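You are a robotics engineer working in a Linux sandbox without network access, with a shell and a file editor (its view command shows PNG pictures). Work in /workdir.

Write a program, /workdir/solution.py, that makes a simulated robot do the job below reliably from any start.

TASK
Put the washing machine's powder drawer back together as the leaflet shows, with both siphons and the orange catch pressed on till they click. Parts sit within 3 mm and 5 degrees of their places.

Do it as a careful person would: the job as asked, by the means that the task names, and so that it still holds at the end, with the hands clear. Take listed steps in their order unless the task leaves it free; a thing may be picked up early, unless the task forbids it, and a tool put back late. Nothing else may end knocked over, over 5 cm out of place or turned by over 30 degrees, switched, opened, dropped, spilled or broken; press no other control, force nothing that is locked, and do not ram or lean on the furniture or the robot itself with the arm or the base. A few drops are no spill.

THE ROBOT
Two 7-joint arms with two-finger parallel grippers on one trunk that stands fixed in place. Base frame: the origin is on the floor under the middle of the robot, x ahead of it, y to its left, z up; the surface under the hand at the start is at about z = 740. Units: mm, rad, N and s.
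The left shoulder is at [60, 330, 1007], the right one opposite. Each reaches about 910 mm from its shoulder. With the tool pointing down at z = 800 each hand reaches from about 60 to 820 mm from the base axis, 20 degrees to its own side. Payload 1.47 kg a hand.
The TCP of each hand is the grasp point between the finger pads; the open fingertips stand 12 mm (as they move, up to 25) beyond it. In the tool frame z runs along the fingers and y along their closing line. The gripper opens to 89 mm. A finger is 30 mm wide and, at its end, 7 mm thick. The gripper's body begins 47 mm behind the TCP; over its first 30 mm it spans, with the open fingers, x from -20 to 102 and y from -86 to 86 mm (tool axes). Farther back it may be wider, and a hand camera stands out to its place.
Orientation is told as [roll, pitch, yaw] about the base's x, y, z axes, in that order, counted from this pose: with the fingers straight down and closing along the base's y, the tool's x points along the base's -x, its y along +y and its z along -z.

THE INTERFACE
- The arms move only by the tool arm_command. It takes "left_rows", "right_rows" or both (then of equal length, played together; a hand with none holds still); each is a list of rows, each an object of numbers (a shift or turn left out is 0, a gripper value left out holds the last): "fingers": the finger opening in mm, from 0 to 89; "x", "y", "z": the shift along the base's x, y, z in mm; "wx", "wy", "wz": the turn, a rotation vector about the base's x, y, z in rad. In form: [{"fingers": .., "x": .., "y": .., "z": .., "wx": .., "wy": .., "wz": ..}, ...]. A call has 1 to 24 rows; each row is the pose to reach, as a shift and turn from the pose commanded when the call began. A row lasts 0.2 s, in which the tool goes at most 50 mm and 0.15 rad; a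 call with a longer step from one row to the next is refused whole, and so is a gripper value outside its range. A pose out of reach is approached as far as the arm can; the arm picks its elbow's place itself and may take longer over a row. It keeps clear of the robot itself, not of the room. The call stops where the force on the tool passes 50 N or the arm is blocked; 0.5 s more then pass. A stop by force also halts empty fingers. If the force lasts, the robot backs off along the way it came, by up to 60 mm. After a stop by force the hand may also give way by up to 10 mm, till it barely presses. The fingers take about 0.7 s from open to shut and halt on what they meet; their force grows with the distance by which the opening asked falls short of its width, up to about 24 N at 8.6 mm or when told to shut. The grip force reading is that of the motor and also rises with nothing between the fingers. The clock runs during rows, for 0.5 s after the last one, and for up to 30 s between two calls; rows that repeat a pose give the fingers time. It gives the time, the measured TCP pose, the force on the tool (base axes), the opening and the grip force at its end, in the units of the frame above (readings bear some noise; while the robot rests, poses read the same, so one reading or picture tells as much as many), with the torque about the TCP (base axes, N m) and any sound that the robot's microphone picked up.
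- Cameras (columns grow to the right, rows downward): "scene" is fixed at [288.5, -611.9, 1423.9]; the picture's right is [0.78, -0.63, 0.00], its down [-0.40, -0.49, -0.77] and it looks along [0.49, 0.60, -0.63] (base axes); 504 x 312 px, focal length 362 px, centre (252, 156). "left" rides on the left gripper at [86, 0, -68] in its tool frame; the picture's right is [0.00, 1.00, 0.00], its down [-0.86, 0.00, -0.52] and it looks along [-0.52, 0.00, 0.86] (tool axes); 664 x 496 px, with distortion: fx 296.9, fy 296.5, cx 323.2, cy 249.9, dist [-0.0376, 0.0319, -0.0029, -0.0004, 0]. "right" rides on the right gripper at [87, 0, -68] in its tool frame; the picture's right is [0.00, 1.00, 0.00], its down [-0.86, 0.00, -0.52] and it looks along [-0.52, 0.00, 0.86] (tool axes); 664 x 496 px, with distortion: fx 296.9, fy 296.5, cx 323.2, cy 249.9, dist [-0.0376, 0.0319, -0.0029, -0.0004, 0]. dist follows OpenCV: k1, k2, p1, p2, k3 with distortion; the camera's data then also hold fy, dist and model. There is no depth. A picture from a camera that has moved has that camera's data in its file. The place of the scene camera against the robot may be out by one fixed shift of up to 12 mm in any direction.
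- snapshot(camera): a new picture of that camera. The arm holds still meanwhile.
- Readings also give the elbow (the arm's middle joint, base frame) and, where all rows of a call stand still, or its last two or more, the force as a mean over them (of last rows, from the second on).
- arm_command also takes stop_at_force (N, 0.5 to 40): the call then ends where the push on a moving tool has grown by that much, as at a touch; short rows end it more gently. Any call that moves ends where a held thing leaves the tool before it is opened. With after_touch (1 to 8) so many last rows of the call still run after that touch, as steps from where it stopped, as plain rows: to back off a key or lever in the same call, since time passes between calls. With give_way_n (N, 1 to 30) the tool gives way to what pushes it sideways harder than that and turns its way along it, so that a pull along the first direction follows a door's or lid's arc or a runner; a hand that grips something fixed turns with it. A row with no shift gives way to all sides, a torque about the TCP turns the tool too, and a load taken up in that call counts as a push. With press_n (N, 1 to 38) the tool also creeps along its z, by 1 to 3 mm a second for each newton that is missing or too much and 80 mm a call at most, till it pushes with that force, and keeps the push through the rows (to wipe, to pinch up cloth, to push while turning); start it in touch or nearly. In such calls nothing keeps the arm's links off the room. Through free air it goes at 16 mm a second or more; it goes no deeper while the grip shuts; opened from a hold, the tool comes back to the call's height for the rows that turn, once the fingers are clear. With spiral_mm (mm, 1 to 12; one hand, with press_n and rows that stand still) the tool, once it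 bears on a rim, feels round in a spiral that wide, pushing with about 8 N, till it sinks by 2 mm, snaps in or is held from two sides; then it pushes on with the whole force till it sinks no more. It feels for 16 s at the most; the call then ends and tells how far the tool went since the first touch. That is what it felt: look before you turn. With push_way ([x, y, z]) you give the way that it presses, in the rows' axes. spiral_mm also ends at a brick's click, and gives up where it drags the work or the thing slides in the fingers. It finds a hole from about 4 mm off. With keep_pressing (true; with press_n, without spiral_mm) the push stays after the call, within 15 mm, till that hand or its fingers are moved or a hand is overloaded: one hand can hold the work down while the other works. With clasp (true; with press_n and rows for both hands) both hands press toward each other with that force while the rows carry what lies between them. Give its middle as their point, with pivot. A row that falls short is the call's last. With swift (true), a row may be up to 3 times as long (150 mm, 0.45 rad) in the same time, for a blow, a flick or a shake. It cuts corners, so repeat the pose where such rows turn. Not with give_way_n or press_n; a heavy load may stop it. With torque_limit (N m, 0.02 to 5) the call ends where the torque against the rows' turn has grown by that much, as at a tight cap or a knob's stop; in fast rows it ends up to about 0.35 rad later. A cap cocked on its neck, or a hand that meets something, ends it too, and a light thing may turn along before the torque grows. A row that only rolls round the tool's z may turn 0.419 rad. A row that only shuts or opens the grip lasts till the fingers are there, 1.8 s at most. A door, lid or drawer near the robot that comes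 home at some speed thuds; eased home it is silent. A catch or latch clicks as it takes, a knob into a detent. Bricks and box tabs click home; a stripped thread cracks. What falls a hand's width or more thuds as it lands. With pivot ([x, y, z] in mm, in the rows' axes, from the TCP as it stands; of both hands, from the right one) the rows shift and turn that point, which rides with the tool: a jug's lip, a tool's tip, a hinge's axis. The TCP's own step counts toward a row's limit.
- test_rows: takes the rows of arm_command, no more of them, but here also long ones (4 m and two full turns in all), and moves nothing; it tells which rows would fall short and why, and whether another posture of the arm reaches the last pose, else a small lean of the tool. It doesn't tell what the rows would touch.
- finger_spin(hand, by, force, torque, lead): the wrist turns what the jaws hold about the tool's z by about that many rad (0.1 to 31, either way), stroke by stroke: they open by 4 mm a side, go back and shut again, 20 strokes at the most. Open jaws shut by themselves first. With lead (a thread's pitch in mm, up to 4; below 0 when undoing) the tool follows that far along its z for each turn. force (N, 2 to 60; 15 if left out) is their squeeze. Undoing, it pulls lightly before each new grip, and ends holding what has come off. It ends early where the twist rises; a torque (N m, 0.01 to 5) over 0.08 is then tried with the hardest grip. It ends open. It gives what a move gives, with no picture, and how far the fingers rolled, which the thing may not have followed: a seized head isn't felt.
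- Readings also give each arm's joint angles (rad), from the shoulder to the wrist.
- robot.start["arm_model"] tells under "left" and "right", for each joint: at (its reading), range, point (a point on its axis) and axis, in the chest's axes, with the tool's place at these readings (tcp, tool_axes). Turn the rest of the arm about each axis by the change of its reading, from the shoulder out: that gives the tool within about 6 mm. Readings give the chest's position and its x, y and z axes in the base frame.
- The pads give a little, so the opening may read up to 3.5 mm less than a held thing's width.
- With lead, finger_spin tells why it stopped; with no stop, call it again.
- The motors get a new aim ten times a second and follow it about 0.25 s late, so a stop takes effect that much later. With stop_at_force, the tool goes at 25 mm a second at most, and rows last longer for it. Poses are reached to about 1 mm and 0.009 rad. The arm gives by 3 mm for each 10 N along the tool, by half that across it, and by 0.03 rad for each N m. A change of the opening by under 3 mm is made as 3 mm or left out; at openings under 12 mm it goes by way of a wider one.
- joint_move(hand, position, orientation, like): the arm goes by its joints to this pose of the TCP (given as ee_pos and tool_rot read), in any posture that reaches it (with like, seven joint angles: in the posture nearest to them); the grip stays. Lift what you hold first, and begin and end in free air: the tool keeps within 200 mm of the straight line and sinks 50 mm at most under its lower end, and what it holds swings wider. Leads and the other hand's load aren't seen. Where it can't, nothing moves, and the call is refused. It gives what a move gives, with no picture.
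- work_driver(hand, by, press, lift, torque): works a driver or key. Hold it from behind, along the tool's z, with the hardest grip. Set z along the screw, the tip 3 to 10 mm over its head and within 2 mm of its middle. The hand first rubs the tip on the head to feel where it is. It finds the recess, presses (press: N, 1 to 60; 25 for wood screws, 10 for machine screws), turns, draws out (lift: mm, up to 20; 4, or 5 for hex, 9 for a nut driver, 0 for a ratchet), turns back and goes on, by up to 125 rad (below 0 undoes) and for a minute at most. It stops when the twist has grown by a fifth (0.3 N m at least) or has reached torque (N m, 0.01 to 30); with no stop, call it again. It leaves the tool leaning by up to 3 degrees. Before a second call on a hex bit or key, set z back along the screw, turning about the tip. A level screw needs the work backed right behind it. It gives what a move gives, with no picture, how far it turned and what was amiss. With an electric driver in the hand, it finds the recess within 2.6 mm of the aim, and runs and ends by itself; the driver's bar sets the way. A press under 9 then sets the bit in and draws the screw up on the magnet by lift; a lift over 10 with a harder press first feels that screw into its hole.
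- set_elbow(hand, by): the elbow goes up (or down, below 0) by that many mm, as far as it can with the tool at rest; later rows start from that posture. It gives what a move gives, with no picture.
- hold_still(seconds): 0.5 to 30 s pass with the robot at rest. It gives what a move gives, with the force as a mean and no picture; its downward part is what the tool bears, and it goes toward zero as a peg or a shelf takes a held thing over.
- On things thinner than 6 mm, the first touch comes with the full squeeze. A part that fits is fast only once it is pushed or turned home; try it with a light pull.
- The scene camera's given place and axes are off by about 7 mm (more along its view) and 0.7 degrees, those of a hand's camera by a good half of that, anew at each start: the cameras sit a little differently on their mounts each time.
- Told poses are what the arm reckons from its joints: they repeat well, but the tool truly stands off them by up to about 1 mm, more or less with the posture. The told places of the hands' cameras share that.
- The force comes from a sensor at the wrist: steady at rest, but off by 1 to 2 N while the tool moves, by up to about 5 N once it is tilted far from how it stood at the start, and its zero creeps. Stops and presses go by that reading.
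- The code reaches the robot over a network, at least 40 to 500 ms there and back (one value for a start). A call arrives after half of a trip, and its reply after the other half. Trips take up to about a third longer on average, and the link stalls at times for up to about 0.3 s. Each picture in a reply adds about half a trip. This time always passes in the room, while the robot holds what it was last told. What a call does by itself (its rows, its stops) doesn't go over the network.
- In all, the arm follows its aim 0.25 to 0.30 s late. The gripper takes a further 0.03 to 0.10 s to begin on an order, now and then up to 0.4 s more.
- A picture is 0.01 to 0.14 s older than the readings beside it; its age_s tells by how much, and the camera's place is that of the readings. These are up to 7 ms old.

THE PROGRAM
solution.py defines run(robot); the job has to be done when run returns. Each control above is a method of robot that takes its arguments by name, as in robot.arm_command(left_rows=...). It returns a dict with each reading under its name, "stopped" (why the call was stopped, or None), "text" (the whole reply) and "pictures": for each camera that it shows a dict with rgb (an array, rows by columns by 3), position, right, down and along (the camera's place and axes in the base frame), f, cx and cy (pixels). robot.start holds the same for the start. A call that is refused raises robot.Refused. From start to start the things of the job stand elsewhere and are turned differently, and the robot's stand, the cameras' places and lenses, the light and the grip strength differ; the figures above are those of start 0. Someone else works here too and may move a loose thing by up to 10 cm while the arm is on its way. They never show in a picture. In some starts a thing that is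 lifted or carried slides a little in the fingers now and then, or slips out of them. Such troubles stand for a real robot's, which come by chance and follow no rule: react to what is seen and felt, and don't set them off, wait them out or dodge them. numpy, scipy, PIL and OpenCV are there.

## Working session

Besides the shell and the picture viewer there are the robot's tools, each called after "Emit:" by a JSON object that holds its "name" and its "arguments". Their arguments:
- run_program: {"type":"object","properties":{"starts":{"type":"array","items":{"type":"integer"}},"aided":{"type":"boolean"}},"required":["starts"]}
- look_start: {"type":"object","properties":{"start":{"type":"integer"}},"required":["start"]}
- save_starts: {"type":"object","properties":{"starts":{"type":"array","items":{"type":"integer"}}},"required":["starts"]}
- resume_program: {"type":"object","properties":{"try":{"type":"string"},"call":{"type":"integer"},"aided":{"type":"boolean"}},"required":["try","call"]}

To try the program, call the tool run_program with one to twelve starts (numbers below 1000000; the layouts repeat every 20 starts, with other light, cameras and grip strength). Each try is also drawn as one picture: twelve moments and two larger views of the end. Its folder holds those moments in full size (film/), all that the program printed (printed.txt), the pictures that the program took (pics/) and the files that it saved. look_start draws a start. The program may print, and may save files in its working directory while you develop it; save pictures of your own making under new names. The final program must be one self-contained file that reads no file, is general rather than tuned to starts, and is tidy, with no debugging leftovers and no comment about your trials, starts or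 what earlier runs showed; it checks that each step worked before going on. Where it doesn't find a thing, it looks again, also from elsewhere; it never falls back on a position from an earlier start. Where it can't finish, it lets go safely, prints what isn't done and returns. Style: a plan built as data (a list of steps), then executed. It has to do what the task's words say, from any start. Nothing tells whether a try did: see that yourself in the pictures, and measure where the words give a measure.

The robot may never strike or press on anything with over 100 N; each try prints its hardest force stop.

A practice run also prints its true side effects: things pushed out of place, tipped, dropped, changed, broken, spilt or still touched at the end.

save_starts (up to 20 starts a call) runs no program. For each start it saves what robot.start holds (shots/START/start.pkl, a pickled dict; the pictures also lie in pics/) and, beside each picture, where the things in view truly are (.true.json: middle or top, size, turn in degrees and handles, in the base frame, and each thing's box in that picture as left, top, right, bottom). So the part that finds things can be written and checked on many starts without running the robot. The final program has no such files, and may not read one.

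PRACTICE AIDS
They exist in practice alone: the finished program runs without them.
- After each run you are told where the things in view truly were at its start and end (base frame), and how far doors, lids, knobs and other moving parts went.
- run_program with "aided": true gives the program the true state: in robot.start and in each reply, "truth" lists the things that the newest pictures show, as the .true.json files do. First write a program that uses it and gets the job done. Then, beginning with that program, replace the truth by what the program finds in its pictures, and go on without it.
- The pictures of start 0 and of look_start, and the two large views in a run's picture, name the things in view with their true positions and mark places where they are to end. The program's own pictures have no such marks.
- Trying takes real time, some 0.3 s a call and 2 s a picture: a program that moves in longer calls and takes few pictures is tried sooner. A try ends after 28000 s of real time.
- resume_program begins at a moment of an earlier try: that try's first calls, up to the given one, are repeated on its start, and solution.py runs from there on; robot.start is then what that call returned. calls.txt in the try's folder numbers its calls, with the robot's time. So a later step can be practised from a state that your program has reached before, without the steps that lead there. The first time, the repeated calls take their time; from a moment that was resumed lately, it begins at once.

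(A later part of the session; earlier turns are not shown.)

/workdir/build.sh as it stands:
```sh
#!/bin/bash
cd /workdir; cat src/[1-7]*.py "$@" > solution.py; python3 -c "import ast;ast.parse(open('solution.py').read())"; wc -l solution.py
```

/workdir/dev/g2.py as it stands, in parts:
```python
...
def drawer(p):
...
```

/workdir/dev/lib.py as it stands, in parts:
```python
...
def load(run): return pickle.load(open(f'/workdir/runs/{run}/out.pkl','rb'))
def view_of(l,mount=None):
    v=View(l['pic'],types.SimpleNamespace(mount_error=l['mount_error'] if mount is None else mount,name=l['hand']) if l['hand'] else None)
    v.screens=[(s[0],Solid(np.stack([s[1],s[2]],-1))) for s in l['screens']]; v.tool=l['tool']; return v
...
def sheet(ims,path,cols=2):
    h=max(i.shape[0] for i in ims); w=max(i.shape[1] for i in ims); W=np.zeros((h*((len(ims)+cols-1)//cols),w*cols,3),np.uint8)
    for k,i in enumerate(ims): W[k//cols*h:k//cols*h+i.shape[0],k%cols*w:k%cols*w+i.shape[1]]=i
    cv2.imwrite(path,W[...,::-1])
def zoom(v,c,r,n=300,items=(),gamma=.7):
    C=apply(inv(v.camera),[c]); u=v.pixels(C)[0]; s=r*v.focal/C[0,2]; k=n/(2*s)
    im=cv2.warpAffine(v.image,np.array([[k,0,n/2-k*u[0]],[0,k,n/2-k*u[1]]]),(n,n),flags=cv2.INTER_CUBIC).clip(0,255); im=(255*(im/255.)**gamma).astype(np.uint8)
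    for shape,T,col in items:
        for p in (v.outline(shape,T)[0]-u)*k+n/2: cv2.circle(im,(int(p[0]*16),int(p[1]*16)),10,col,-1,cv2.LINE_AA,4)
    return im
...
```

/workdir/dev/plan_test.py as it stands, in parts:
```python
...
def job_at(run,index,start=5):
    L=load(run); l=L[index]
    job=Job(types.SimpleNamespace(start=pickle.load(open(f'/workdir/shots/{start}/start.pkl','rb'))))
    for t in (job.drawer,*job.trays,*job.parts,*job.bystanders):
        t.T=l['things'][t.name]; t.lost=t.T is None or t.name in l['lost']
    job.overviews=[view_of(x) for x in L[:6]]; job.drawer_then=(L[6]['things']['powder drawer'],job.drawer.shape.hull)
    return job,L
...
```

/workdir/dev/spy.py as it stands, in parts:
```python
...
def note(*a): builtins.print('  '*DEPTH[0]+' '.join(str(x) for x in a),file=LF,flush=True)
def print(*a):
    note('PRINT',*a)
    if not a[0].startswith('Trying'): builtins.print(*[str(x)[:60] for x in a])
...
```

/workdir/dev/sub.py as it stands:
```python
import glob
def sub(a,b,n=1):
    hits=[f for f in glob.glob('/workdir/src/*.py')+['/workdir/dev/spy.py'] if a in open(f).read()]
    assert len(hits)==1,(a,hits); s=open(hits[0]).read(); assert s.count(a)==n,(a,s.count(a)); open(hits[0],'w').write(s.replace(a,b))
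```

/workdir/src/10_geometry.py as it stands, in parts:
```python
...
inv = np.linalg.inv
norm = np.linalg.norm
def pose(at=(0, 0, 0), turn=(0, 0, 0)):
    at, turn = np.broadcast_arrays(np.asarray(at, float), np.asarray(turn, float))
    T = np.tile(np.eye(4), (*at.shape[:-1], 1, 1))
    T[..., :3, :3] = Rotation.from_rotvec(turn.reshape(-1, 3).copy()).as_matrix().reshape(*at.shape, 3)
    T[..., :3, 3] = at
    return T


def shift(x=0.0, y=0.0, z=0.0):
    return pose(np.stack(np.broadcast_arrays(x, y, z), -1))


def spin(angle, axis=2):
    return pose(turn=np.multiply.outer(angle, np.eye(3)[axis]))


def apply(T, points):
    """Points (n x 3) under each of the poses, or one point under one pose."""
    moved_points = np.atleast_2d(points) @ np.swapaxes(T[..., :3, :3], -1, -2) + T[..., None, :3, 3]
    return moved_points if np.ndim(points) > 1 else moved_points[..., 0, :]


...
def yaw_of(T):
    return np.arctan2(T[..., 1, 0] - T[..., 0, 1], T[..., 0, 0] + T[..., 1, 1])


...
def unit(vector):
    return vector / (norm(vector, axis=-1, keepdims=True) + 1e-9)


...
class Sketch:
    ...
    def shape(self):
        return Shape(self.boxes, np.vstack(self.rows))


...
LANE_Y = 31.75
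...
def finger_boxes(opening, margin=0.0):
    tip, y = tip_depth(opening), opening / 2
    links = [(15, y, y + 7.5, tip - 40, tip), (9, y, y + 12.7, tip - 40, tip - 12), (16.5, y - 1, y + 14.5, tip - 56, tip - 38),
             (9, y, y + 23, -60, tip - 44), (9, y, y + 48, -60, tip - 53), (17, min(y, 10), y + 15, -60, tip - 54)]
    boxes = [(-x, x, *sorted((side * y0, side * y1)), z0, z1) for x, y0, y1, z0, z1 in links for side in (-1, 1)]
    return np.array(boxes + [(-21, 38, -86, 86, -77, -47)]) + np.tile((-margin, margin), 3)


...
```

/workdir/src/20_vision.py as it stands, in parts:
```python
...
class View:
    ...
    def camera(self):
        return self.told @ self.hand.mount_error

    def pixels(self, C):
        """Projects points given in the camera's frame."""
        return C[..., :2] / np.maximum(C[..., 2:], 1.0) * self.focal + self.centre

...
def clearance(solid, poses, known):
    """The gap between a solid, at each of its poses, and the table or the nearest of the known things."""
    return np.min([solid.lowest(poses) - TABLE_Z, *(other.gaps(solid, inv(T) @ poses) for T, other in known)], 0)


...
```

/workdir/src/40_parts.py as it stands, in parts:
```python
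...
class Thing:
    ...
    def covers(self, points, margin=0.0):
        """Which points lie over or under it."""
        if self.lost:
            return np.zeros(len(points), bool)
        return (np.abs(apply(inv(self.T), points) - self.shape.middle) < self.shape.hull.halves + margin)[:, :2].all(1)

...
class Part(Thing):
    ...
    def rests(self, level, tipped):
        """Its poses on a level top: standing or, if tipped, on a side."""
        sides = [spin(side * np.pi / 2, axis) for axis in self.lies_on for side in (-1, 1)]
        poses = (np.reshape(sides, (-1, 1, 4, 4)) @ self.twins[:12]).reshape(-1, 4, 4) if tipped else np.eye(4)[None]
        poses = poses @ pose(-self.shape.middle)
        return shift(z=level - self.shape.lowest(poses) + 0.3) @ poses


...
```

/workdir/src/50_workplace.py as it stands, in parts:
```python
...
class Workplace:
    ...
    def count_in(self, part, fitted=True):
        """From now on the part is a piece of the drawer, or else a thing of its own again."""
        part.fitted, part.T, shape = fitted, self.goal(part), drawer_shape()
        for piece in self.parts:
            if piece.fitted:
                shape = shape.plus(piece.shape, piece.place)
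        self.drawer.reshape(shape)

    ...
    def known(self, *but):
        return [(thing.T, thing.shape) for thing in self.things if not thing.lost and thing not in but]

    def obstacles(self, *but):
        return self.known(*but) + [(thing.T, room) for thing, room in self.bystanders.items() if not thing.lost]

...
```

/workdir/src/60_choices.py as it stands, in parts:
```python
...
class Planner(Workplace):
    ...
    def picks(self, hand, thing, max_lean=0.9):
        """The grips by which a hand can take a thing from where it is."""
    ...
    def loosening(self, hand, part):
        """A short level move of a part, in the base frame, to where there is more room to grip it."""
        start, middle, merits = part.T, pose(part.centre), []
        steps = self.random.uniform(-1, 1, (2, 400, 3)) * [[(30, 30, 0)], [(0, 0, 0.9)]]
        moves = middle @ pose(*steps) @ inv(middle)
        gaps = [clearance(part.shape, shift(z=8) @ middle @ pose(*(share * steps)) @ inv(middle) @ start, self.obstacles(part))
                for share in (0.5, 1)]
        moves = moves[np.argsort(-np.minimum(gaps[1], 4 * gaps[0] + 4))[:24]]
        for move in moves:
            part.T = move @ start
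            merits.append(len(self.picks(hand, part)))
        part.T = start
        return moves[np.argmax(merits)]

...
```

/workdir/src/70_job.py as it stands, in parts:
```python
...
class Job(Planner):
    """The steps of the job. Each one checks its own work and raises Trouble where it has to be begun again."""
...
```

```bash
cd /workdir/dev && cat plan_test.py && cat > lane_scan.py <<'E'
from lib import *
st=pickle.load(open(sorted(glob.glob('/workdir/shots/*/start.pkl'))[0],'rb'))
job=Job(types.SimpleNamespace(start=st)); L=load('026_start112'); l=[l for l in L if 129<=l['call']<=135][-1]
for t in [job.drawer,*job.trays,*job.parts,*job.bystanders]: t.T=l['things'][t.name]; t.lost=t.name in l['lost'] or t.T is None
job.count_in(job.parts[0]); g=job.parts[1]
for l in L:
    if 'examine' in l['tag'] and 129<=l['call']<=240: M=inv(l['things']['powder drawer'])@l['things'][g.name]; print(l['call'],apply(M,g.shape.middle).round(1),M[:3,2].round(2),end='; ')
print()
for lee in ((16,8),(16,8,4)):
  g.leeways=lee; vars(g).pop('grips',None); print(lee,len(g.grips))
  for s in (1,-1):
    out=[]
    for x in np.arange(-91,-50,3):
        g.T=job.drawer.T@shift(x,-LANE_Y,6.2)@spin(s*np.pi/2,1)@pose(-g.shape.middle)
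        out.append(f"{x}:{clearance(g.shape,(shift(z=2)@g.T)[None],job.obstacles(g))[0]:.0f}/{sum(len(job.picks(h,g)) for h in job.hands)}")
    print('tab toward',s,*out)
E
python lane_scan.py
```

```text
from lib import *
import sys
def job_at(run,index,start=5):
    L=load(run); l=L[index]
    job=Job(types.SimpleNamespace(start=pickle.load(open(f'/workdir/shots/{start}/start.pkl','rb'))))
    for t in (job.drawer,*job.trays,*job.parts,*job.bystanders):
        t.T=l['things'][t.name]; t.lost=t.T is None or t.name in l['lost']
    job.overviews=[view_of(x) for x in L[:6]]; job.drawer_then=(L[6]['things']['powder drawer'],job.drawer.shape.hull)
    return job,L
if __name__=='__main__':
    run=sys.argv[1]; rng=np.random.default_rng(int(sys.argv[2])); inside=len(sys.argv)>3
    L=load(run); i=next(k for k,l in enumerate(L) if 'install' in l['tag'] or 'examine' in l['tag']); job,L=job_at(run,i)
    for P in job.parts:
        res=[]; t0=time.time(); home=P.centre if P.T is not None else P.tray.centre
        n=0
        if inside and P.shape.radius>30: job.count_in(P); continue
        while n<8:
            if inside: at=apply(job.drawer.T,(rng.uniform(-120,120),rng.uniform(-60,60),2.5))
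            else:
                at=home+(job.drawer.centre-home)*rng.uniform(0,.8)+rng.normal(size=3)*40; at[2]=TRAY_Z if any(t.covers(at[None])[0] for t in job.trays) else TABLE_Z
            flip=spin(np.pi,0)@pose(-P.shape.middle); flip=shift(z=at[2]+.3-P.shape.lowest(flip))@flip
            R=np.concatenate([P.rests(at[2],True) if P.lies_on else flip[None]])
            T=R[rng.integers(len(R))]
            if (P.clicks and rng.random()<.25): T=flip
            T=shift(*at[:2])@spin(rng.uniform(0,6.28))@T
            if clearance(P.shape,T[None],job.known(P))[0]<0.05:
                if inside and P.shape.radius>45 or time.time()-t0>120: n+=.02
                continue
            n+=1; P.T=T; P.lost=False; best=None; cnt=0
            for h in job.hands:
                g=job.picks(h,P); cnt+=len(g); w=job.ways(h,P,g)
                if w and (best is None or w[0].cost<best.cost): best=w[0]
            if not cnt:
                h=min(job.hands,key=lambda h:norm(h.shoulder-P.centre)); P.T=job.loosening(h,P)@P.T; cnt=f'0>{len(job.picks(h,P))}'
            res.append(f"{np.degrees(lean_of(T)):.0f}:"+(f"{best.action[:4]}{best.cost:.0f}" if best else f"NONE({cnt})"))
        print(P.name,*res,f'{(time.time()-t0)/8:.0f}s',flush=True); job.count_in(P)
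130 [-87.9 -31.2   6.3] [-1. -0.  0.]; 133 [-87.9 -31.2   6.3] [-1. -0.  0.]; 135 [-87.9 -31.2   6.3] [-1. -0.  0.]; 141 [-88.5 -31.6   6.3] [-1.   -0.01 -0.  ]; 144 [-88.5 -31.6   6.3] [-1.   -0.01 -0.  ]; 147 [-88.5 -31.6   6.3] [-1.   -0.01 -0.  ]; 153 [-67.6 -32.1   6.3] [-1.   -0.02  0.  ]; 156 [-67.6 -32.1   6.3] [-1.   -0.02  0.  ]; 158 [-67.6 -32.1   6.3] [-1.   -0.02  0.  ]; 164 [-91.  -32.3   6.3] [-1. -0.  0.]; 167 [-91.  -32.3   6.3] [-1. -0.  0.]; 170 [-91.  -32.3   6.3] [-1. -0.  0.]; 176 [-91.1 -31.5   6.3] [-1.  0. -0.]; 179 [-91.1 -31.5   6.3] [-1.  0. -0.]; 182 [-91.1 -31.5   6.3] [-1.  0. -0.]; 188 [-69.1 -32.6   6.3] [-1.  0. -0.]; 191 [-69.1 -32.6   6.3] [-1.  0. -0.]; 193 [-69.1 -32.6   6.3] [-1.  0. -0.]; 200 [-67.4 -32.    6.3] [-1.   -0.01  0.  ]; 203 [-67.4 -32.    6.3] [-1.   -0.01  0.  ]; 205 [-67.4 -32.    6.3] [-1.   -0.01  0.  ]; 211 [-67.  -31.7   6.3] [-1.  0.  0.]; 214 [-67.  -31.7   6.3] [-1.  0.  0.]; 217 [-67.  -31.7   6.3] [-1.  0.  0.]; 223 [-66.9 -31.7   6.3] [-1.  0.  0.]; 226 [-66.9 -31.7   6.3] [-1.  0.  0.]; 228 [-66.9 -31.7   6.3] [-1.  0.  0.]; 234 [-67.  -32.8   6.3] [-1. -0.  0.]; 237 [-67.  -32.8   6.3] [-1. -0.  0.]; 239 [-67.  -32.8   6.3] [-1. -0.  0.]; 
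(16, 8) 12804
tab toward 1 -91:1/0 -88:1/0 -85:1/0 -82:1/0 -79:1/0 -76:1/0 -73:1/0 -70:1/0 -67:1/0 -64:1/4 -61:1/4 -58:1/8 -55:1/8 -52:1/8
tab toward -1 -91:1/0 -88:1/0 -85:1/0 -82:1/0 -79:1/0 -76:1/0 -73:1/0 -70:1/0 -67:1/0 -64:-2/4 -61:-4/4 -58:-2/8 -55:-4/8 -52:-4/8
(16, 8, 4) 19206
tab toward 1 -91:1/0 -88:1/0 -85:1/0 -82:1/0 -79:1/0 -76:1/0 -73:1/0 -70:1/0 -67:1/0 -64:1/8 -61:1/8 -58:1/12 -55:1/12 -52:1/12
tab toward -1 -91:1/0 -88:1/0 -85:1/0 -82:1/0 -79:1/0 -76:1/0 -73:1/0 -70:1/0 -67:1/0 -64:-2/8 -61:-4/8 -58:-2/12 -55:-4/12 -52:-4/12
```

```bash
cd /workdir/dev && cat > fing.py <<'E'
from lib import *
ims=[]
for run in ('026_start112','020_start45','020_start46','020_start47'):
    L=load(run); best=[]
    for a,b in zip(L,L[1:]):
        if a['hand']!=b['hand'] and b['call']==a['call']+1:
            v=view_of(a); T=b['tool']; ray=unit(T[:3,3]-v.camera[:3,3]); best.append((abs(ray@T[:3,0]),a,b))
    s,a,b=max(best,key=lambda x:x[0]); v=view_of(a); T=b['tool']; lo,hi=b['screens'][0][1:]; y=lo[1][1]+.7; print(run,s,y)
    c=apply(T,(0,0,-15)); n=600; im=zoom(v,c,75,n,gamma=.45); C0=apply(inv(v.camera),[c]); u=v.pixels(C0)[0]; kk=n/(2*75*v.focal/C0[0,2])
    for box in finger_boxes(2*y):
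        for x in box[:2]:
            P=apply(T,[(x,box[2],box[4]),(x,box[3],box[4]),(x,box[3],box[5]),(x,box[2],box[5])]); q=(v.pixels(apply(inv(v.camera),P))-u)*kk+n/2
            if box[2]>0 or box[3]>80: cv2.polylines(im,[q.round().astype(np.int32)],True,(255,0,0),1)
    ims.append(im)
sheet(ims,'/tmp/a.png',2)
E
python fing.py
```

```text
026_start112 0.8804041512360237 11.95
020_start45 0.9804766664265488 11.95
020_start46 0.968584336429348 10.45
020_start47 0.8887508812512404 14.05
```

View /tmp/a.png

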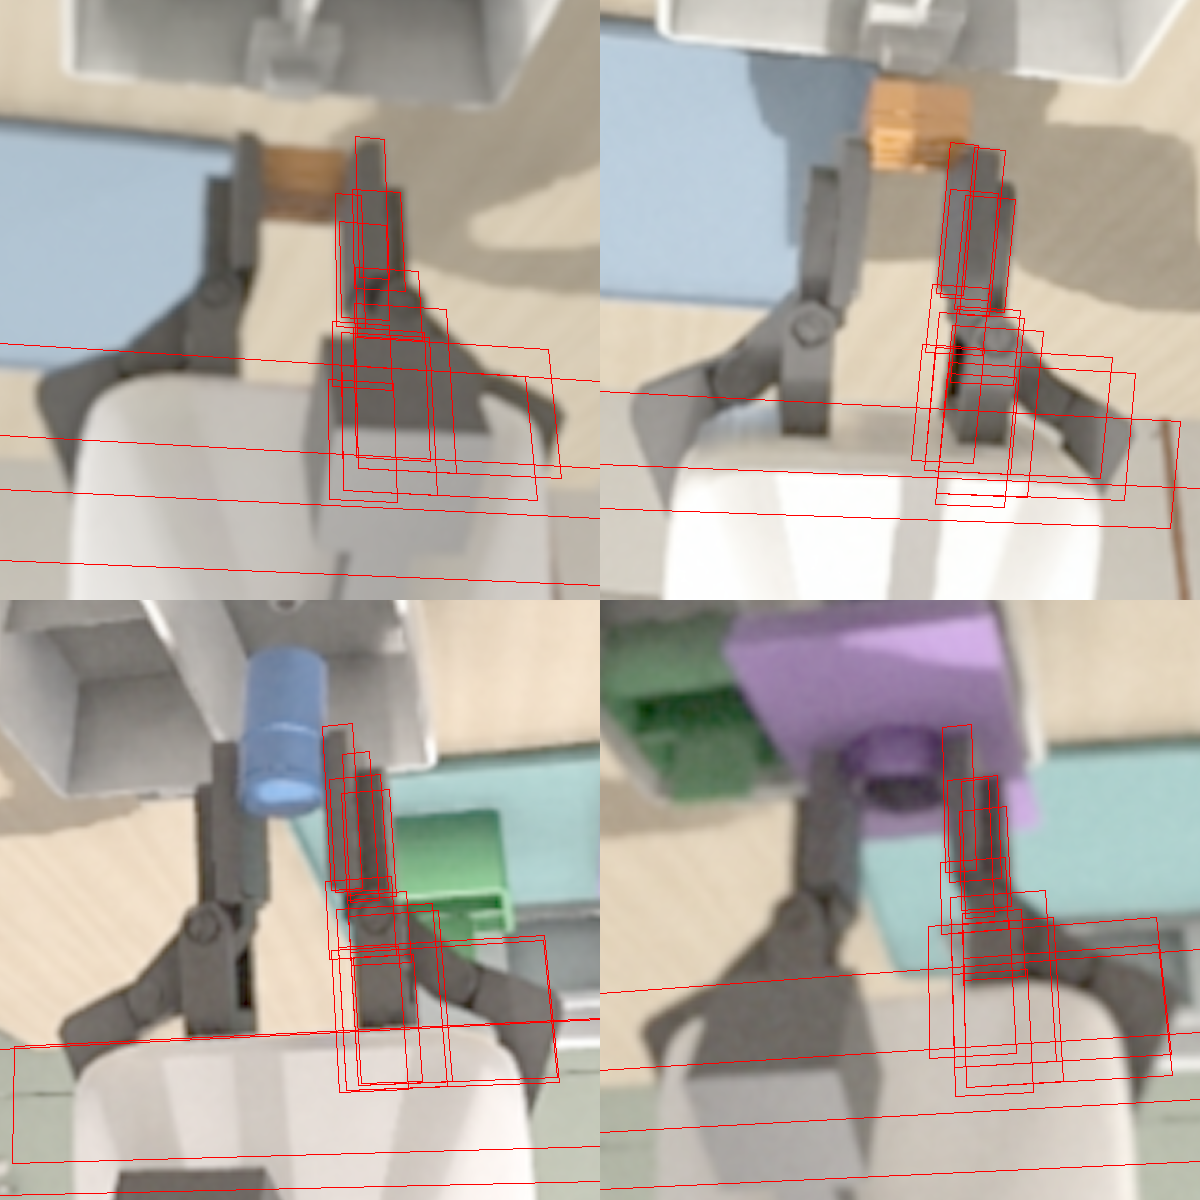

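```bash
cd /workdir/dev && python - <<'E'
from sub import sub
sub('(9, y, y + 23, -60, tip - 44)','(9, y, y + 23, -60, tip - 47)')
sub('''        start, middle, merits = part.T, pose(part.centre), []
        steps = self.random.uniform(-1, 1, (2, 400, 3)) * [[(30, 30, 0)], [(0, 0, 0.9)]]
        moves = middle @ pose(*steps) @ inv(middle)
        gaps = [clearance(part.shape, shift(z=8) @ middle @ pose(*(share * steps)) @ inv(middle) @ start, self.obstacles(part))
                for share in (0.5, 1)]
        moves = moves[np.argsort(-np.minimum(gaps[1], 4 * gaps[0] + 4))[:24]]
        for move in moves:
''','''        start, frame, merits = part.T, pose(part.centre) @ spin(yaw_of(self.drawer.T)), []
        steps = self.random.uniform(-1, 1, (2, 1000, 3)) ** 5 * [[(45, 45, 0)], [(0, 0, 1.2)]]
        sweeps = np.array([frame @ pose(*(share * steps)) @ inv(frame) for share in np.linspace(0, 1, 5)])
        gaps = np.array([clearance(part.shape, shift(z=3) @ moves @ start, self.obstacles(part)) for moves in sweeps])
        overlap = (gaps[0].clip(None, 0) - gaps).clip(0).max(0)
        moves = sweeps[-1][np.argsort(40 * overlap - norm(steps[0], axis=1))[:72:3]]
        for move in moves:
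''')
E
python lane_scan.py | tail -6 | head -3
cat > loose_test.py <<'E'
from plan_test import *
job,L=job_at('026_start112',-3); rng=np.random.default_rng(1); D=job.drawer
for t in job.trays: t.lost=False
def trial(P,T):
    P.T=T; P.lost=False; out=[]; t=time.time()
    for k in range(3):
        n=sum(len(job.picks(h,P)) for h in job.hands); out.append(f"{apply(inv(D.T),P.centre)[:2].round()}:{n}")
        if n: break
        h=min(job.hands,key=lambda h:norm(h.shoulder-P.centre)); P.T=job.loosening(h,P)@P.T
    print(P.name,*out,f'{time.time()-t:.0f}s',flush=True)
job.count_in(job.parts[0]); g=job.parts[1]
for s in(1,-1):
  for x,y in((-91,-31.7),(-80,-31.7),(15,-31.7),(30,-31.7)): trial(g,D.T@shift(x,y,6.2)@spin(s*np.pi/2,1)@pose(-g.shape.middle))
for P in job.parts[1:6]: job.count_in(P)
c=job.parts[6]
for k in range(14):
    while True:
        x,y=rng.choice([-122,-36,-24,-11,62]),rng.choice([-62,-1,1,62]); R=np.concatenate([c.rests(3.8,True),c.rests(3.8,False)])
        T=D.T@shift(x+rng.uniform(-16,16),y+rng.uniform(-16,16))@spin(rng.uniform(0,6.3))@R[rng.integers(len(R))]
        if clearance(c.shape,T[None],job.known(c))[0]>0 and D.covers(apply(T,[c.shape.middle]),-10)[0]: break
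    trial(c,T)
E
python loose_test.py
```

```text
(16, 8) 12804
tab toward 1 -91:1/8 -88:1/8 -85:1/8 -82:1/8 -79:1/8 -76:1/4 -73:1/8 -70:1/4 -67:1/8 -64:1/8 -61:1/8 -58:1/8 -55:1/8 -52:1/8
tab toward -1 -91:1/0 -88:1/0 -85:1/0 -82:1/0 -79:1/0 -76:1/0 -73:1/4 -70:1/4 -67:1/8 -64:-2/8 -61:-4/12 -58:-2/12 -55:-4/12 -52:-4/12
liquid gate [-91. -32.]:8 1s
liquid gate [-80. -32.]:6 0s
liquid gate [ 15. -32.]:0 [  8. -32.]:4 2s
liquid gate [ 30. -32.]:0 [  9. -32.]:0 [  7. -32.]:4 4s
liquid gate [-91. -32.]:0 [-67. -31.]:8 2s
liquid gate [-80. -32.]:0 [-67. -31.]:8 2s
liquid gate [ 15. -32.]:0 [-11. -32.]:8 2s
liquid gate [ 30. -32.]:0 [ -6. -32.]:8 2s
release catch [51. 14.]:0 [88. 48.]:0 [46. 52.]:0 8s
release catch [-111.   -4.]:0 [-83. -42.]:111 2s
release catch [-34.  15.]:0 [-34.  33.]:144 2s
release catch [69. 14.]:0 [111.  47.]:0 [67. 17.]:0 6s
release catch [-26.  51.]:0 [-26.  30.]:65 2s
release catch [62. 13.]:0 [92. 49.]:0 [53. 51.]:0 6s
release catch [-44. -16.]:0 [-80. -29.]:215 3s
release catch [-52. -10.]:0 [-52. -34.]:196 3s
release catch [-113.   17.]:0 [-111.  -28.]:0 [-73. -28.]:184 4s
release catch [-11. -47.]:0 [ 21. -34.]:339 3s
release catch [67. 13.]:0 [106.  46.]:0 [61. 39.]:0 7s
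release catch [-33.  15.]:0 [-33.  32.]:8 2s
release catch [-108.  -16.]:0 [-78. -40.]:154 2s
release catch [-14. -48.]:0 [  7. -32.]:295 3s
```

```bash
cd /workdir/dev && python - <<'E'
from sub import sub
sub("note('regauge',r,S.fits,","note('regauge',r,S.fits[:1],max(S.fits),")
E
cd /workdir && ./build.sh dev/spy.py
```

```text
1966 solution.py
```

Emit:
{"name": "run_program", "arguments": {"starts": [115,116,117,118,119,125,126,127], "aided": true}}

```text
start 115: the program ran to its end; ended at 1037 s after 404 calls; force stops 0; side effects: none; picture: runs/027_start115/film.png
truly, at the start (base frame, mm): powder drawer middle [568.0, -16.0, 769.0], turned 50.0 degrees; liquid gate middle [660.0, 340.0, 775.0], turned -90.0 degrees; lane divider middle [660.0, 270.0, 775.0], turned -90.0 degrees; dosing insert middle [564.0, -271.0, 776.0], turned -122.0 degrees; softener lid middle [647.0, -335.0, 756.0], turned -122.0 degrees; drawer front middle [551.0, -393.0, 780.0], turned -122.0 degrees; softener siphon middle [660.0, 200.0, 763.0], turned -90.0 degrees; bleach siphon middle [560.0, 330.0, 763.0], turned -90.0 degrees; release catch middle [538.0, 250.0, 751.0], turned 50.0 degrees; teal parts tray middle [586.0, -338.0, 746.0], turned -122.0 degrees; blue parts tray middle [615.0, 270.0, 749.0], turned -90.0 degrees
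truly, at the end (base frame, mm): powder drawer middle [423.0, -36.0, 769.0], turned -90.0 degrees; liquid gate middle [391.0, -2.0, 775.0], turned -90.0 degrees; lane divider middle [454.0, -27.0, 775.0], turned -90.0 degrees; dosing insert middle [391.0, -126.0, 776.0], turned -90.0 degrees; softener lid middle [454.0, -98.0, 795.0], turned -90.0 degrees; drawer front middle [423.0, -167.0, 778.0], turned -90.0 degrees; softener siphon middle [454.0, -72.0, 767.0], turned -89.0 degrees; bleach siphon middle [455.0, 28.0, 767.0], turned -104.0 degrees; release catch middle [423.0, 80.0, 797.0], turned 91.0 degrees; teal parts tray middle [586.0, -338.0, 746.0], turned -122.0 degrees; blue parts tray middle [615.0, 272.0, 749.0], turned -89.0 degrees
The drawer is back together.

start 116: the program ran to its end; ended at 1142 s after 403 calls; force stops 0; side effects: none; picture: runs/027_start116/film.png
truly, at the start (base frame, mm): powder drawer middle [639.0, 15.0, 769.0], turned 97.0 degrees; liquid gate middle [715.0, 396.0, 775.0], turned -92.0 degrees; lane divider middle [712.0, 326.0, 775.0], turned -92.0 degrees; dosing insert middle [590.0, -245.0, 776.0], turned -90.0 degrees; softener lid middle [695.0, -255.0, 756.0], turned -90.0 degrees; drawer front middle [645.0, -355.0, 780.0], turned -90.0 degrees; softener siphon middle [709.0, 256.0, 763.0], turned -92.0 degrees; bleach siphon middle [615.0, 390.0, 763.0], turned -92.0 degrees; release catch middle [610.0, 290.0, 751.0], turned -92.0 degrees; teal parts tray middle [645.0, -290.0, 746.0], turned -90.0 degrees
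truly, at the end (base frame, mm): powder drawer middle [547.0, 10.0, 769.0], turned -90.0 degrees; liquid gate middle [516.0, 45.0, 775.0], turned -90.0 degrees; lane divider middle [579.0, 19.0, 775.0], turned -90.0 degrees; dosing insert middle [590.0, -245.0, 776.0], turned -90.0 degrees; softener lid middle [695.0, -255.0, 756.0], turned -90.0 degrees; drawer front middle [645.0, -355.0, 780.0], turned -90.0 degrees; softener siphon middle [701.0, 121.0, 759.0], turned 62.0 degrees; bleach siphon middle [615.0, 390.0, 763.0], turned -92.0 degrees; release catch middle [610.0, 290.0, 751.0], turned -92.0 degrees; teal parts tray middle [645.0, -290.0, 746.0], turned -90.0 degrees; blue parts tray middle [667.0, 327.0, 749.0], turned -92.0 degrees
Not done: fit the softener siphon; fit the bleach siphon; fit the dosi

start 117: the program ran to its end; ended at 923 s after 379 calls; force stops 0; side effects: none; picture: runs/027_start117/film.png
truly, at the start (base frame, mm): powder drawer middle [522.0, -27.0, 769.0], turned -39.0 degrees; liquid gate middle [666.0, 323.0, 775.0], turned -99.0 degrees; lane divider middle [655.0, 254.0, 775.0], turned -99.0 degrees; dosing insert middle [542.0, -328.0, 776.0], turned -93.0 degrees; softener lid middle [647.0, -342.0, 756.0], turned -93.0 degrees; drawer front middle [592.0, -440.0, 780.0], turned -93.0 degrees; softener siphon middle [644.0, 185.0, 763.0], turned -99.0 degrees; bleach siphon middle [566.0, 329.0, 763.0], turned -99.0 degrees; release catch middle [541.0, 290.0, 751.0], turned 19.0 degrees; blue parts tray middle [610.0, 261.0, 749.0], turned -99.0 degrees; teal parts tray middle [595.0, -375.0, 746.0], turned -93.0 degrees
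truly, at the end (base frame, mm): powder drawer middle [512.0, -49.0, 769.0], turned -90.0 degrees; liquid gate middle [481.0, -15.0, 775.0], turned -90.0 degrees; lane divider middle [543.0, -40.0, 775.0], turned -90.0 degrees; dosing insert middle [480.0, -138.0, 776.0], turned -90.0 degrees; softener lid middle [544.0, -111.0, 795.0], turned -90.0 degrees; drawer front middle [512.0, -181.0, 778.0], turned -90.0 degrees; softener siphon middle [544.0, -85.0, 767.0], turned -102.0 degrees; bleach siphon middle [544.0, 15.0, 767.0], turned -132.0 degrees; release catch middle [513.0, 67.0, 797.0], turned 90.0 degrees; teal parts tray middle [595.0, -375.0, 746.0], turned -93.0 degrees
The drawer is back together.

start 118: the program ran to its end; ended at 1095 s after 463 calls; force stops 0; side effects: none; picture: runs/027_start118/film.png
truly, at the start (base frame, mm): powder drawer middle [521.0, 48.0, 769.0], turned 92.0 degrees; liquid gate middle [660.0, 390.0, 775.0], turned -90.0 degrees; lane divider middle [660.0, 320.0, 775.0], turned -90.0 degrees; dosing insert middle [540.0, -245.0, 776.0], turned -90.0 degrees; softener lid middle [645.0, -255.0, 756.0], turned -90.0 degrees; drawer front middle [595.0, -355.0, 780.0], turned -90.0 degrees; softener siphon middle [660.0, 250.0, 763.0], turned -90.0 degrees; bleach siphon middle [560.0, 380.0, 763.0], turned -90.0 degrees; release catch middle [530.0, 298.0, 751.0], turned 103.0 degrees; blue parts tray middle [615.0, 320.0, 749.0], turned -90.0 degrees; teal parts tray middle [595.0, -290.0, 746.0], turned -90.0 degrees
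truly, at the end (base frame, mm): powder drawer middle [505.0, 31.0, 769.0], turned -91.0 degrees; liquid gate middle [475.0, 66.0, 775.0], turned -91.0 degrees; lane divider middle [536.0, 39.0, 775.0], turned -91.0 degrees; dosing insert middle [472.0, -57.0, 776.0], turned -91.0 degrees; softener lid middle [536.0, -32.0, 795.0], turned -91.0 degrees; drawer front middle [502.0, -100.0, 778.0], turned -91.0 degrees; softener siphon middle [536.0, -5.0, 767.0], turned -90.0 degrees; teal parts tray middle [595.0, -290.0, 746.0], turned -90.0 degrees; blue parts tray middle [615.0, 320.0, 749.0], turned -90.0 degrees
The drawer is back together.

start 119: the program ran to its end; ended at 1019 s after 430 calls; force stops 0; side effects: none; picture: runs/027_start119/film.png
truly, at the start (base frame, mm): powder drawer middle [525.0, -79.0, 769.0], turned 154.0 degrees; liquid gate middle [659.0, 336.0, 775.0], turned -94.0 degrees; lane divider middle [654.0, 266.0, 775.0], turned -94.0 degrees; dosing insert middle [543.0, -315.0, 776.0], turned -88.0 degrees; softener lid middle [648.0, -322.0, 756.0], turned -88.0 degrees; drawer front middle [601.0, -424.0, 780.0], turned -88.0 degrees; softener siphon middle [649.0, 197.0, 763.0], turned -94.0 degrees; bleach siphon middle [559.0, 334.0, 763.0], turned -94.0 degrees; release catch middle [528.0, 292.0, 751.0], turned -161.0 degrees; blue parts tray middle [609.0, 270.0, 749.0], turned -94.0 degrees; teal parts tray middle [599.0, -359.0, 746.0], turned -88.0 degrees
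truly, at the end (base frame, mm): powder drawer middle [516.0, -57.0, 769.0], turned -90.0 degrees; liquid gate middle [485.0, -23.0, 775.0], turned -90.0 degrees; lane divider middle [547.0, -48.0, 775.0], turned -90.0 degrees; dosing insert middle [485.0, -147.0, 776.0], turned -90.0 degrees; softener lid middle [547.0, -120.0, 795.0], turned 90.0 degrees; drawer front middle [517.0, -189.0, 778.0], turned -90.0 degrees; softener siphon middle [548.0, -93.0, 767.0], turned -95.0 degrees; bleach siphon middle [548.0, 7.0, 767.0], turned -123.0 degrees; release catch middle [516.0, 59.0, 797.0], turned -90.0 degrees; teal parts tray middle [599.0, -359.0, 746.0], turned -88.0 degrees; blue parts tray middle [609.0, 270.0, 749.0], turned -94.0 degrees
The drawer is back together.

start 125: the program ran to its end; ended at 923 s after 357 calls; force stops 0; side effects: none; picture: runs/027_start125/film.png
truly, at the start (base frame, mm): powder drawer middle [548.0, 52.0, 769.0], turned -35.0 degrees; liquid gate middle [660.0, 440.0, 775.0], turned -90.0 degrees; lane divider middle [660.0, 370.0, 775.0], turned -90.0 degrees; dosing insert middle [541.0, -206.0, 776.0], turned -85.0 degrees; softener lid middle [646.0, -207.0, 756.0], turned -85.0 degrees; drawer front middle [604.0, -311.0, 780.0], turned -85.0 degrees; softener siphon middle [660.0, 300.0, 763.0], turned -90.0 degrees; bleach siphon middle [560.0, 430.0, 763.0], turned -90.0 degrees; release catch middle [562.0, 385.0, 751.0], turned -19.0 degrees; teal parts tray middle [599.0, -246.0, 746.0], turned -85.0 degrees; blue parts tray middle [615.0, 370.0, 749.0], turned -90.0 degrees; drawer leaflet middle [856.0, 48.0, 873.0], turned -95.0 degrees
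truly, at the end (base frame, mm): powder drawer middle [515.0, 53.0, 769.0], turned -89.0 degrees; liquid gate middle [482.0, 87.0, 775.0], turned -89.0 degrees; lane divider middle [547.0, 62.0, 775.0], turned -90.0 degrees; dosing insert middle [483.0, -37.0, 776.0], turned -89.0 degrees; softener lid middle [548.0, -9.0, 795.0], turned -89.0 degrees; drawer front middle [517.0, -79.0, 778.0], turned -89.0 degrees; softener siphon middle [547.0, 17.0, 767.0], turned -105.0 degrees; bleach siphon middle [546.0, 117.0, 767.0], turned -113.0 degrees; release catch middle [514.0, 169.0, 797.0], turned -89.0 degrees; teal parts tray middle [599.0, -246.0, 746.0], turned -85.0 degrees; blue parts tray middle [615.0, 371.0, 749.0], turned -90.0 degrees
The drawer is back together.

start 126: the program ran to its end; ended at 1031 s after 435 calls; force stops 0; side effects: none; picture: runs/027_start126/film.png
truly, at the start (base frame, mm): powder drawer middle [557.0, -83.0, 769.0], turned -157.0 degrees; liquid gate middle [663.0, 290.0, 775.0], turned -91.0 degrees; lane divider middle [661.0, 220.0, 775.0], turned -91.0 degrees; dosing insert middle [540.0, -345.0, 776.0], turned -90.0 degrees; softener lid middle [645.0, -355.0, 756.0], turned -90.0 degrees; drawer front middle [595.0, -455.0, 780.0], turned -90.0 degrees; softener siphon middle [660.0, 150.0, 763.0], turned -91.0 degrees; bleach siphon middle [563.0, 282.0, 763.0], turned -91.0 degrees; release catch middle [528.0, 209.0, 751.0], turned 15.0 degrees; blue parts tray middle [616.0, 221.0, 749.0], turned -91.0 degrees; teal parts tray middle [595.0, -390.0, 746.0], turned -90.0 degrees
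truly, at the end (base frame, mm): powder drawer middle [505.0, -78.0, 769.0], turned -90.0 degrees; liquid gate middle [474.0, -43.0, 775.0], turned -90.0 degrees; lane divider middle [536.0, -69.0, 775.0], turned -90.0 degrees; dosing insert middle [473.0, -167.0, 776.0], turned -91.0 degrees; softener lid middle [537.0, -142.0, 795.0], turned -90.0 degrees; drawer front middle [505.0, -210.0, 778.0], turned -90.0 degrees; softener siphon middle [537.0, -114.0, 767.0], turned -94.0 degrees; bleach siphon middle [537.0, -14.0, 767.0], turned -95.0 degrees; release catch middle [506.0, 38.0, 797.0], turned -90.0 degrees; teal parts tray middle [595.0, -390.0, 746.0], turned -90.0 degrees; blue parts tray middle [616.0, 221.0, 749.0], turned -91.0 degrees
The drawer is back together.

start 127: the program ran to its end; ended at 1175 s after 525 calls; force stops 0; side effects: none; picture: runs/027_start127/film.png
truly, at the start (base frame, mm): powder drawer middle [557.0, -30.0, 769.0], turned 146.0 degrees; liquid gate middle [639.0, 351.0, 775.0], turned -79.0 degrees; lane divider middle [653.0, 282.0, 775.0], turned -79.0 degrees; dosing insert middle [543.0, -286.0, 776.0], turned -95.0 degrees; softener lid middle [646.0, -304.0, 756.0], turned -95.0 degrees; drawer front middle [588.0, -400.0, 780.0], turned -95.0 degrees; softener siphon middle [666.0, 213.0, 763.0], turned -79.0 degrees; bleach siphon middle [543.0, 322.0, 763.0], turned -79.0 degrees; release catch middle [528.0, 264.0, 751.0], turned -166.0 degrees; teal parts tray middle [594.0, -335.0, 746.0], turned -95.0 degrees; blue parts tray middle [609.0, 273.0, 749.0], turned -79.0 degrees; drawer leaflet middle [903.0, -88.0, 873.0], turned -88.0 degrees; yellow t-shirt middle [883.0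, -455.0, 776.0], its own corners (two of the hem, then the upper outer ends) [[804.0, -460.0, 745.0], [876.0, -452.0, 745.0], [933.0, -554.0, 745.0], [828.0, -379.0, 745.0]], the middle of its top edge [967.0, -478.0, 749.0], 21% lying open; small washing tub middle [880.0, -465.0, 785.0], turned -90.0 degrees
truly, at the end (base frame, mm): powder drawer middle [412.0, -12.0, 769.0], turned -91.0 degrees; liquid gate middle [381.0, 22.0, 775.0], turned -91.0 degrees; lane divider middle [443.0, -3.0, 775.0], turned -91.0 degrees; dosing insert middle [379.0, -101.0, 776.0], turned -90.0 degrees; softener lid middle [443.0, -74.0, 795.0], turned -90.0 degrees; drawer front middle [410.0, -144.0, 778.0], turned -91.0 degrees; bleach siphon middle [445.0, 52.0, 767.0], turned -89.0 degrees; release catch middle [414.0, 104.0, 797.0], turned 89.0 degrees; teal parts tray middle [594.0, -335.0, 746.0], turned -95.0 degrees; blue parts tray middle [609.0, 274.0, 749.0], turned -79.0 degrees
The drawer is back together.
```

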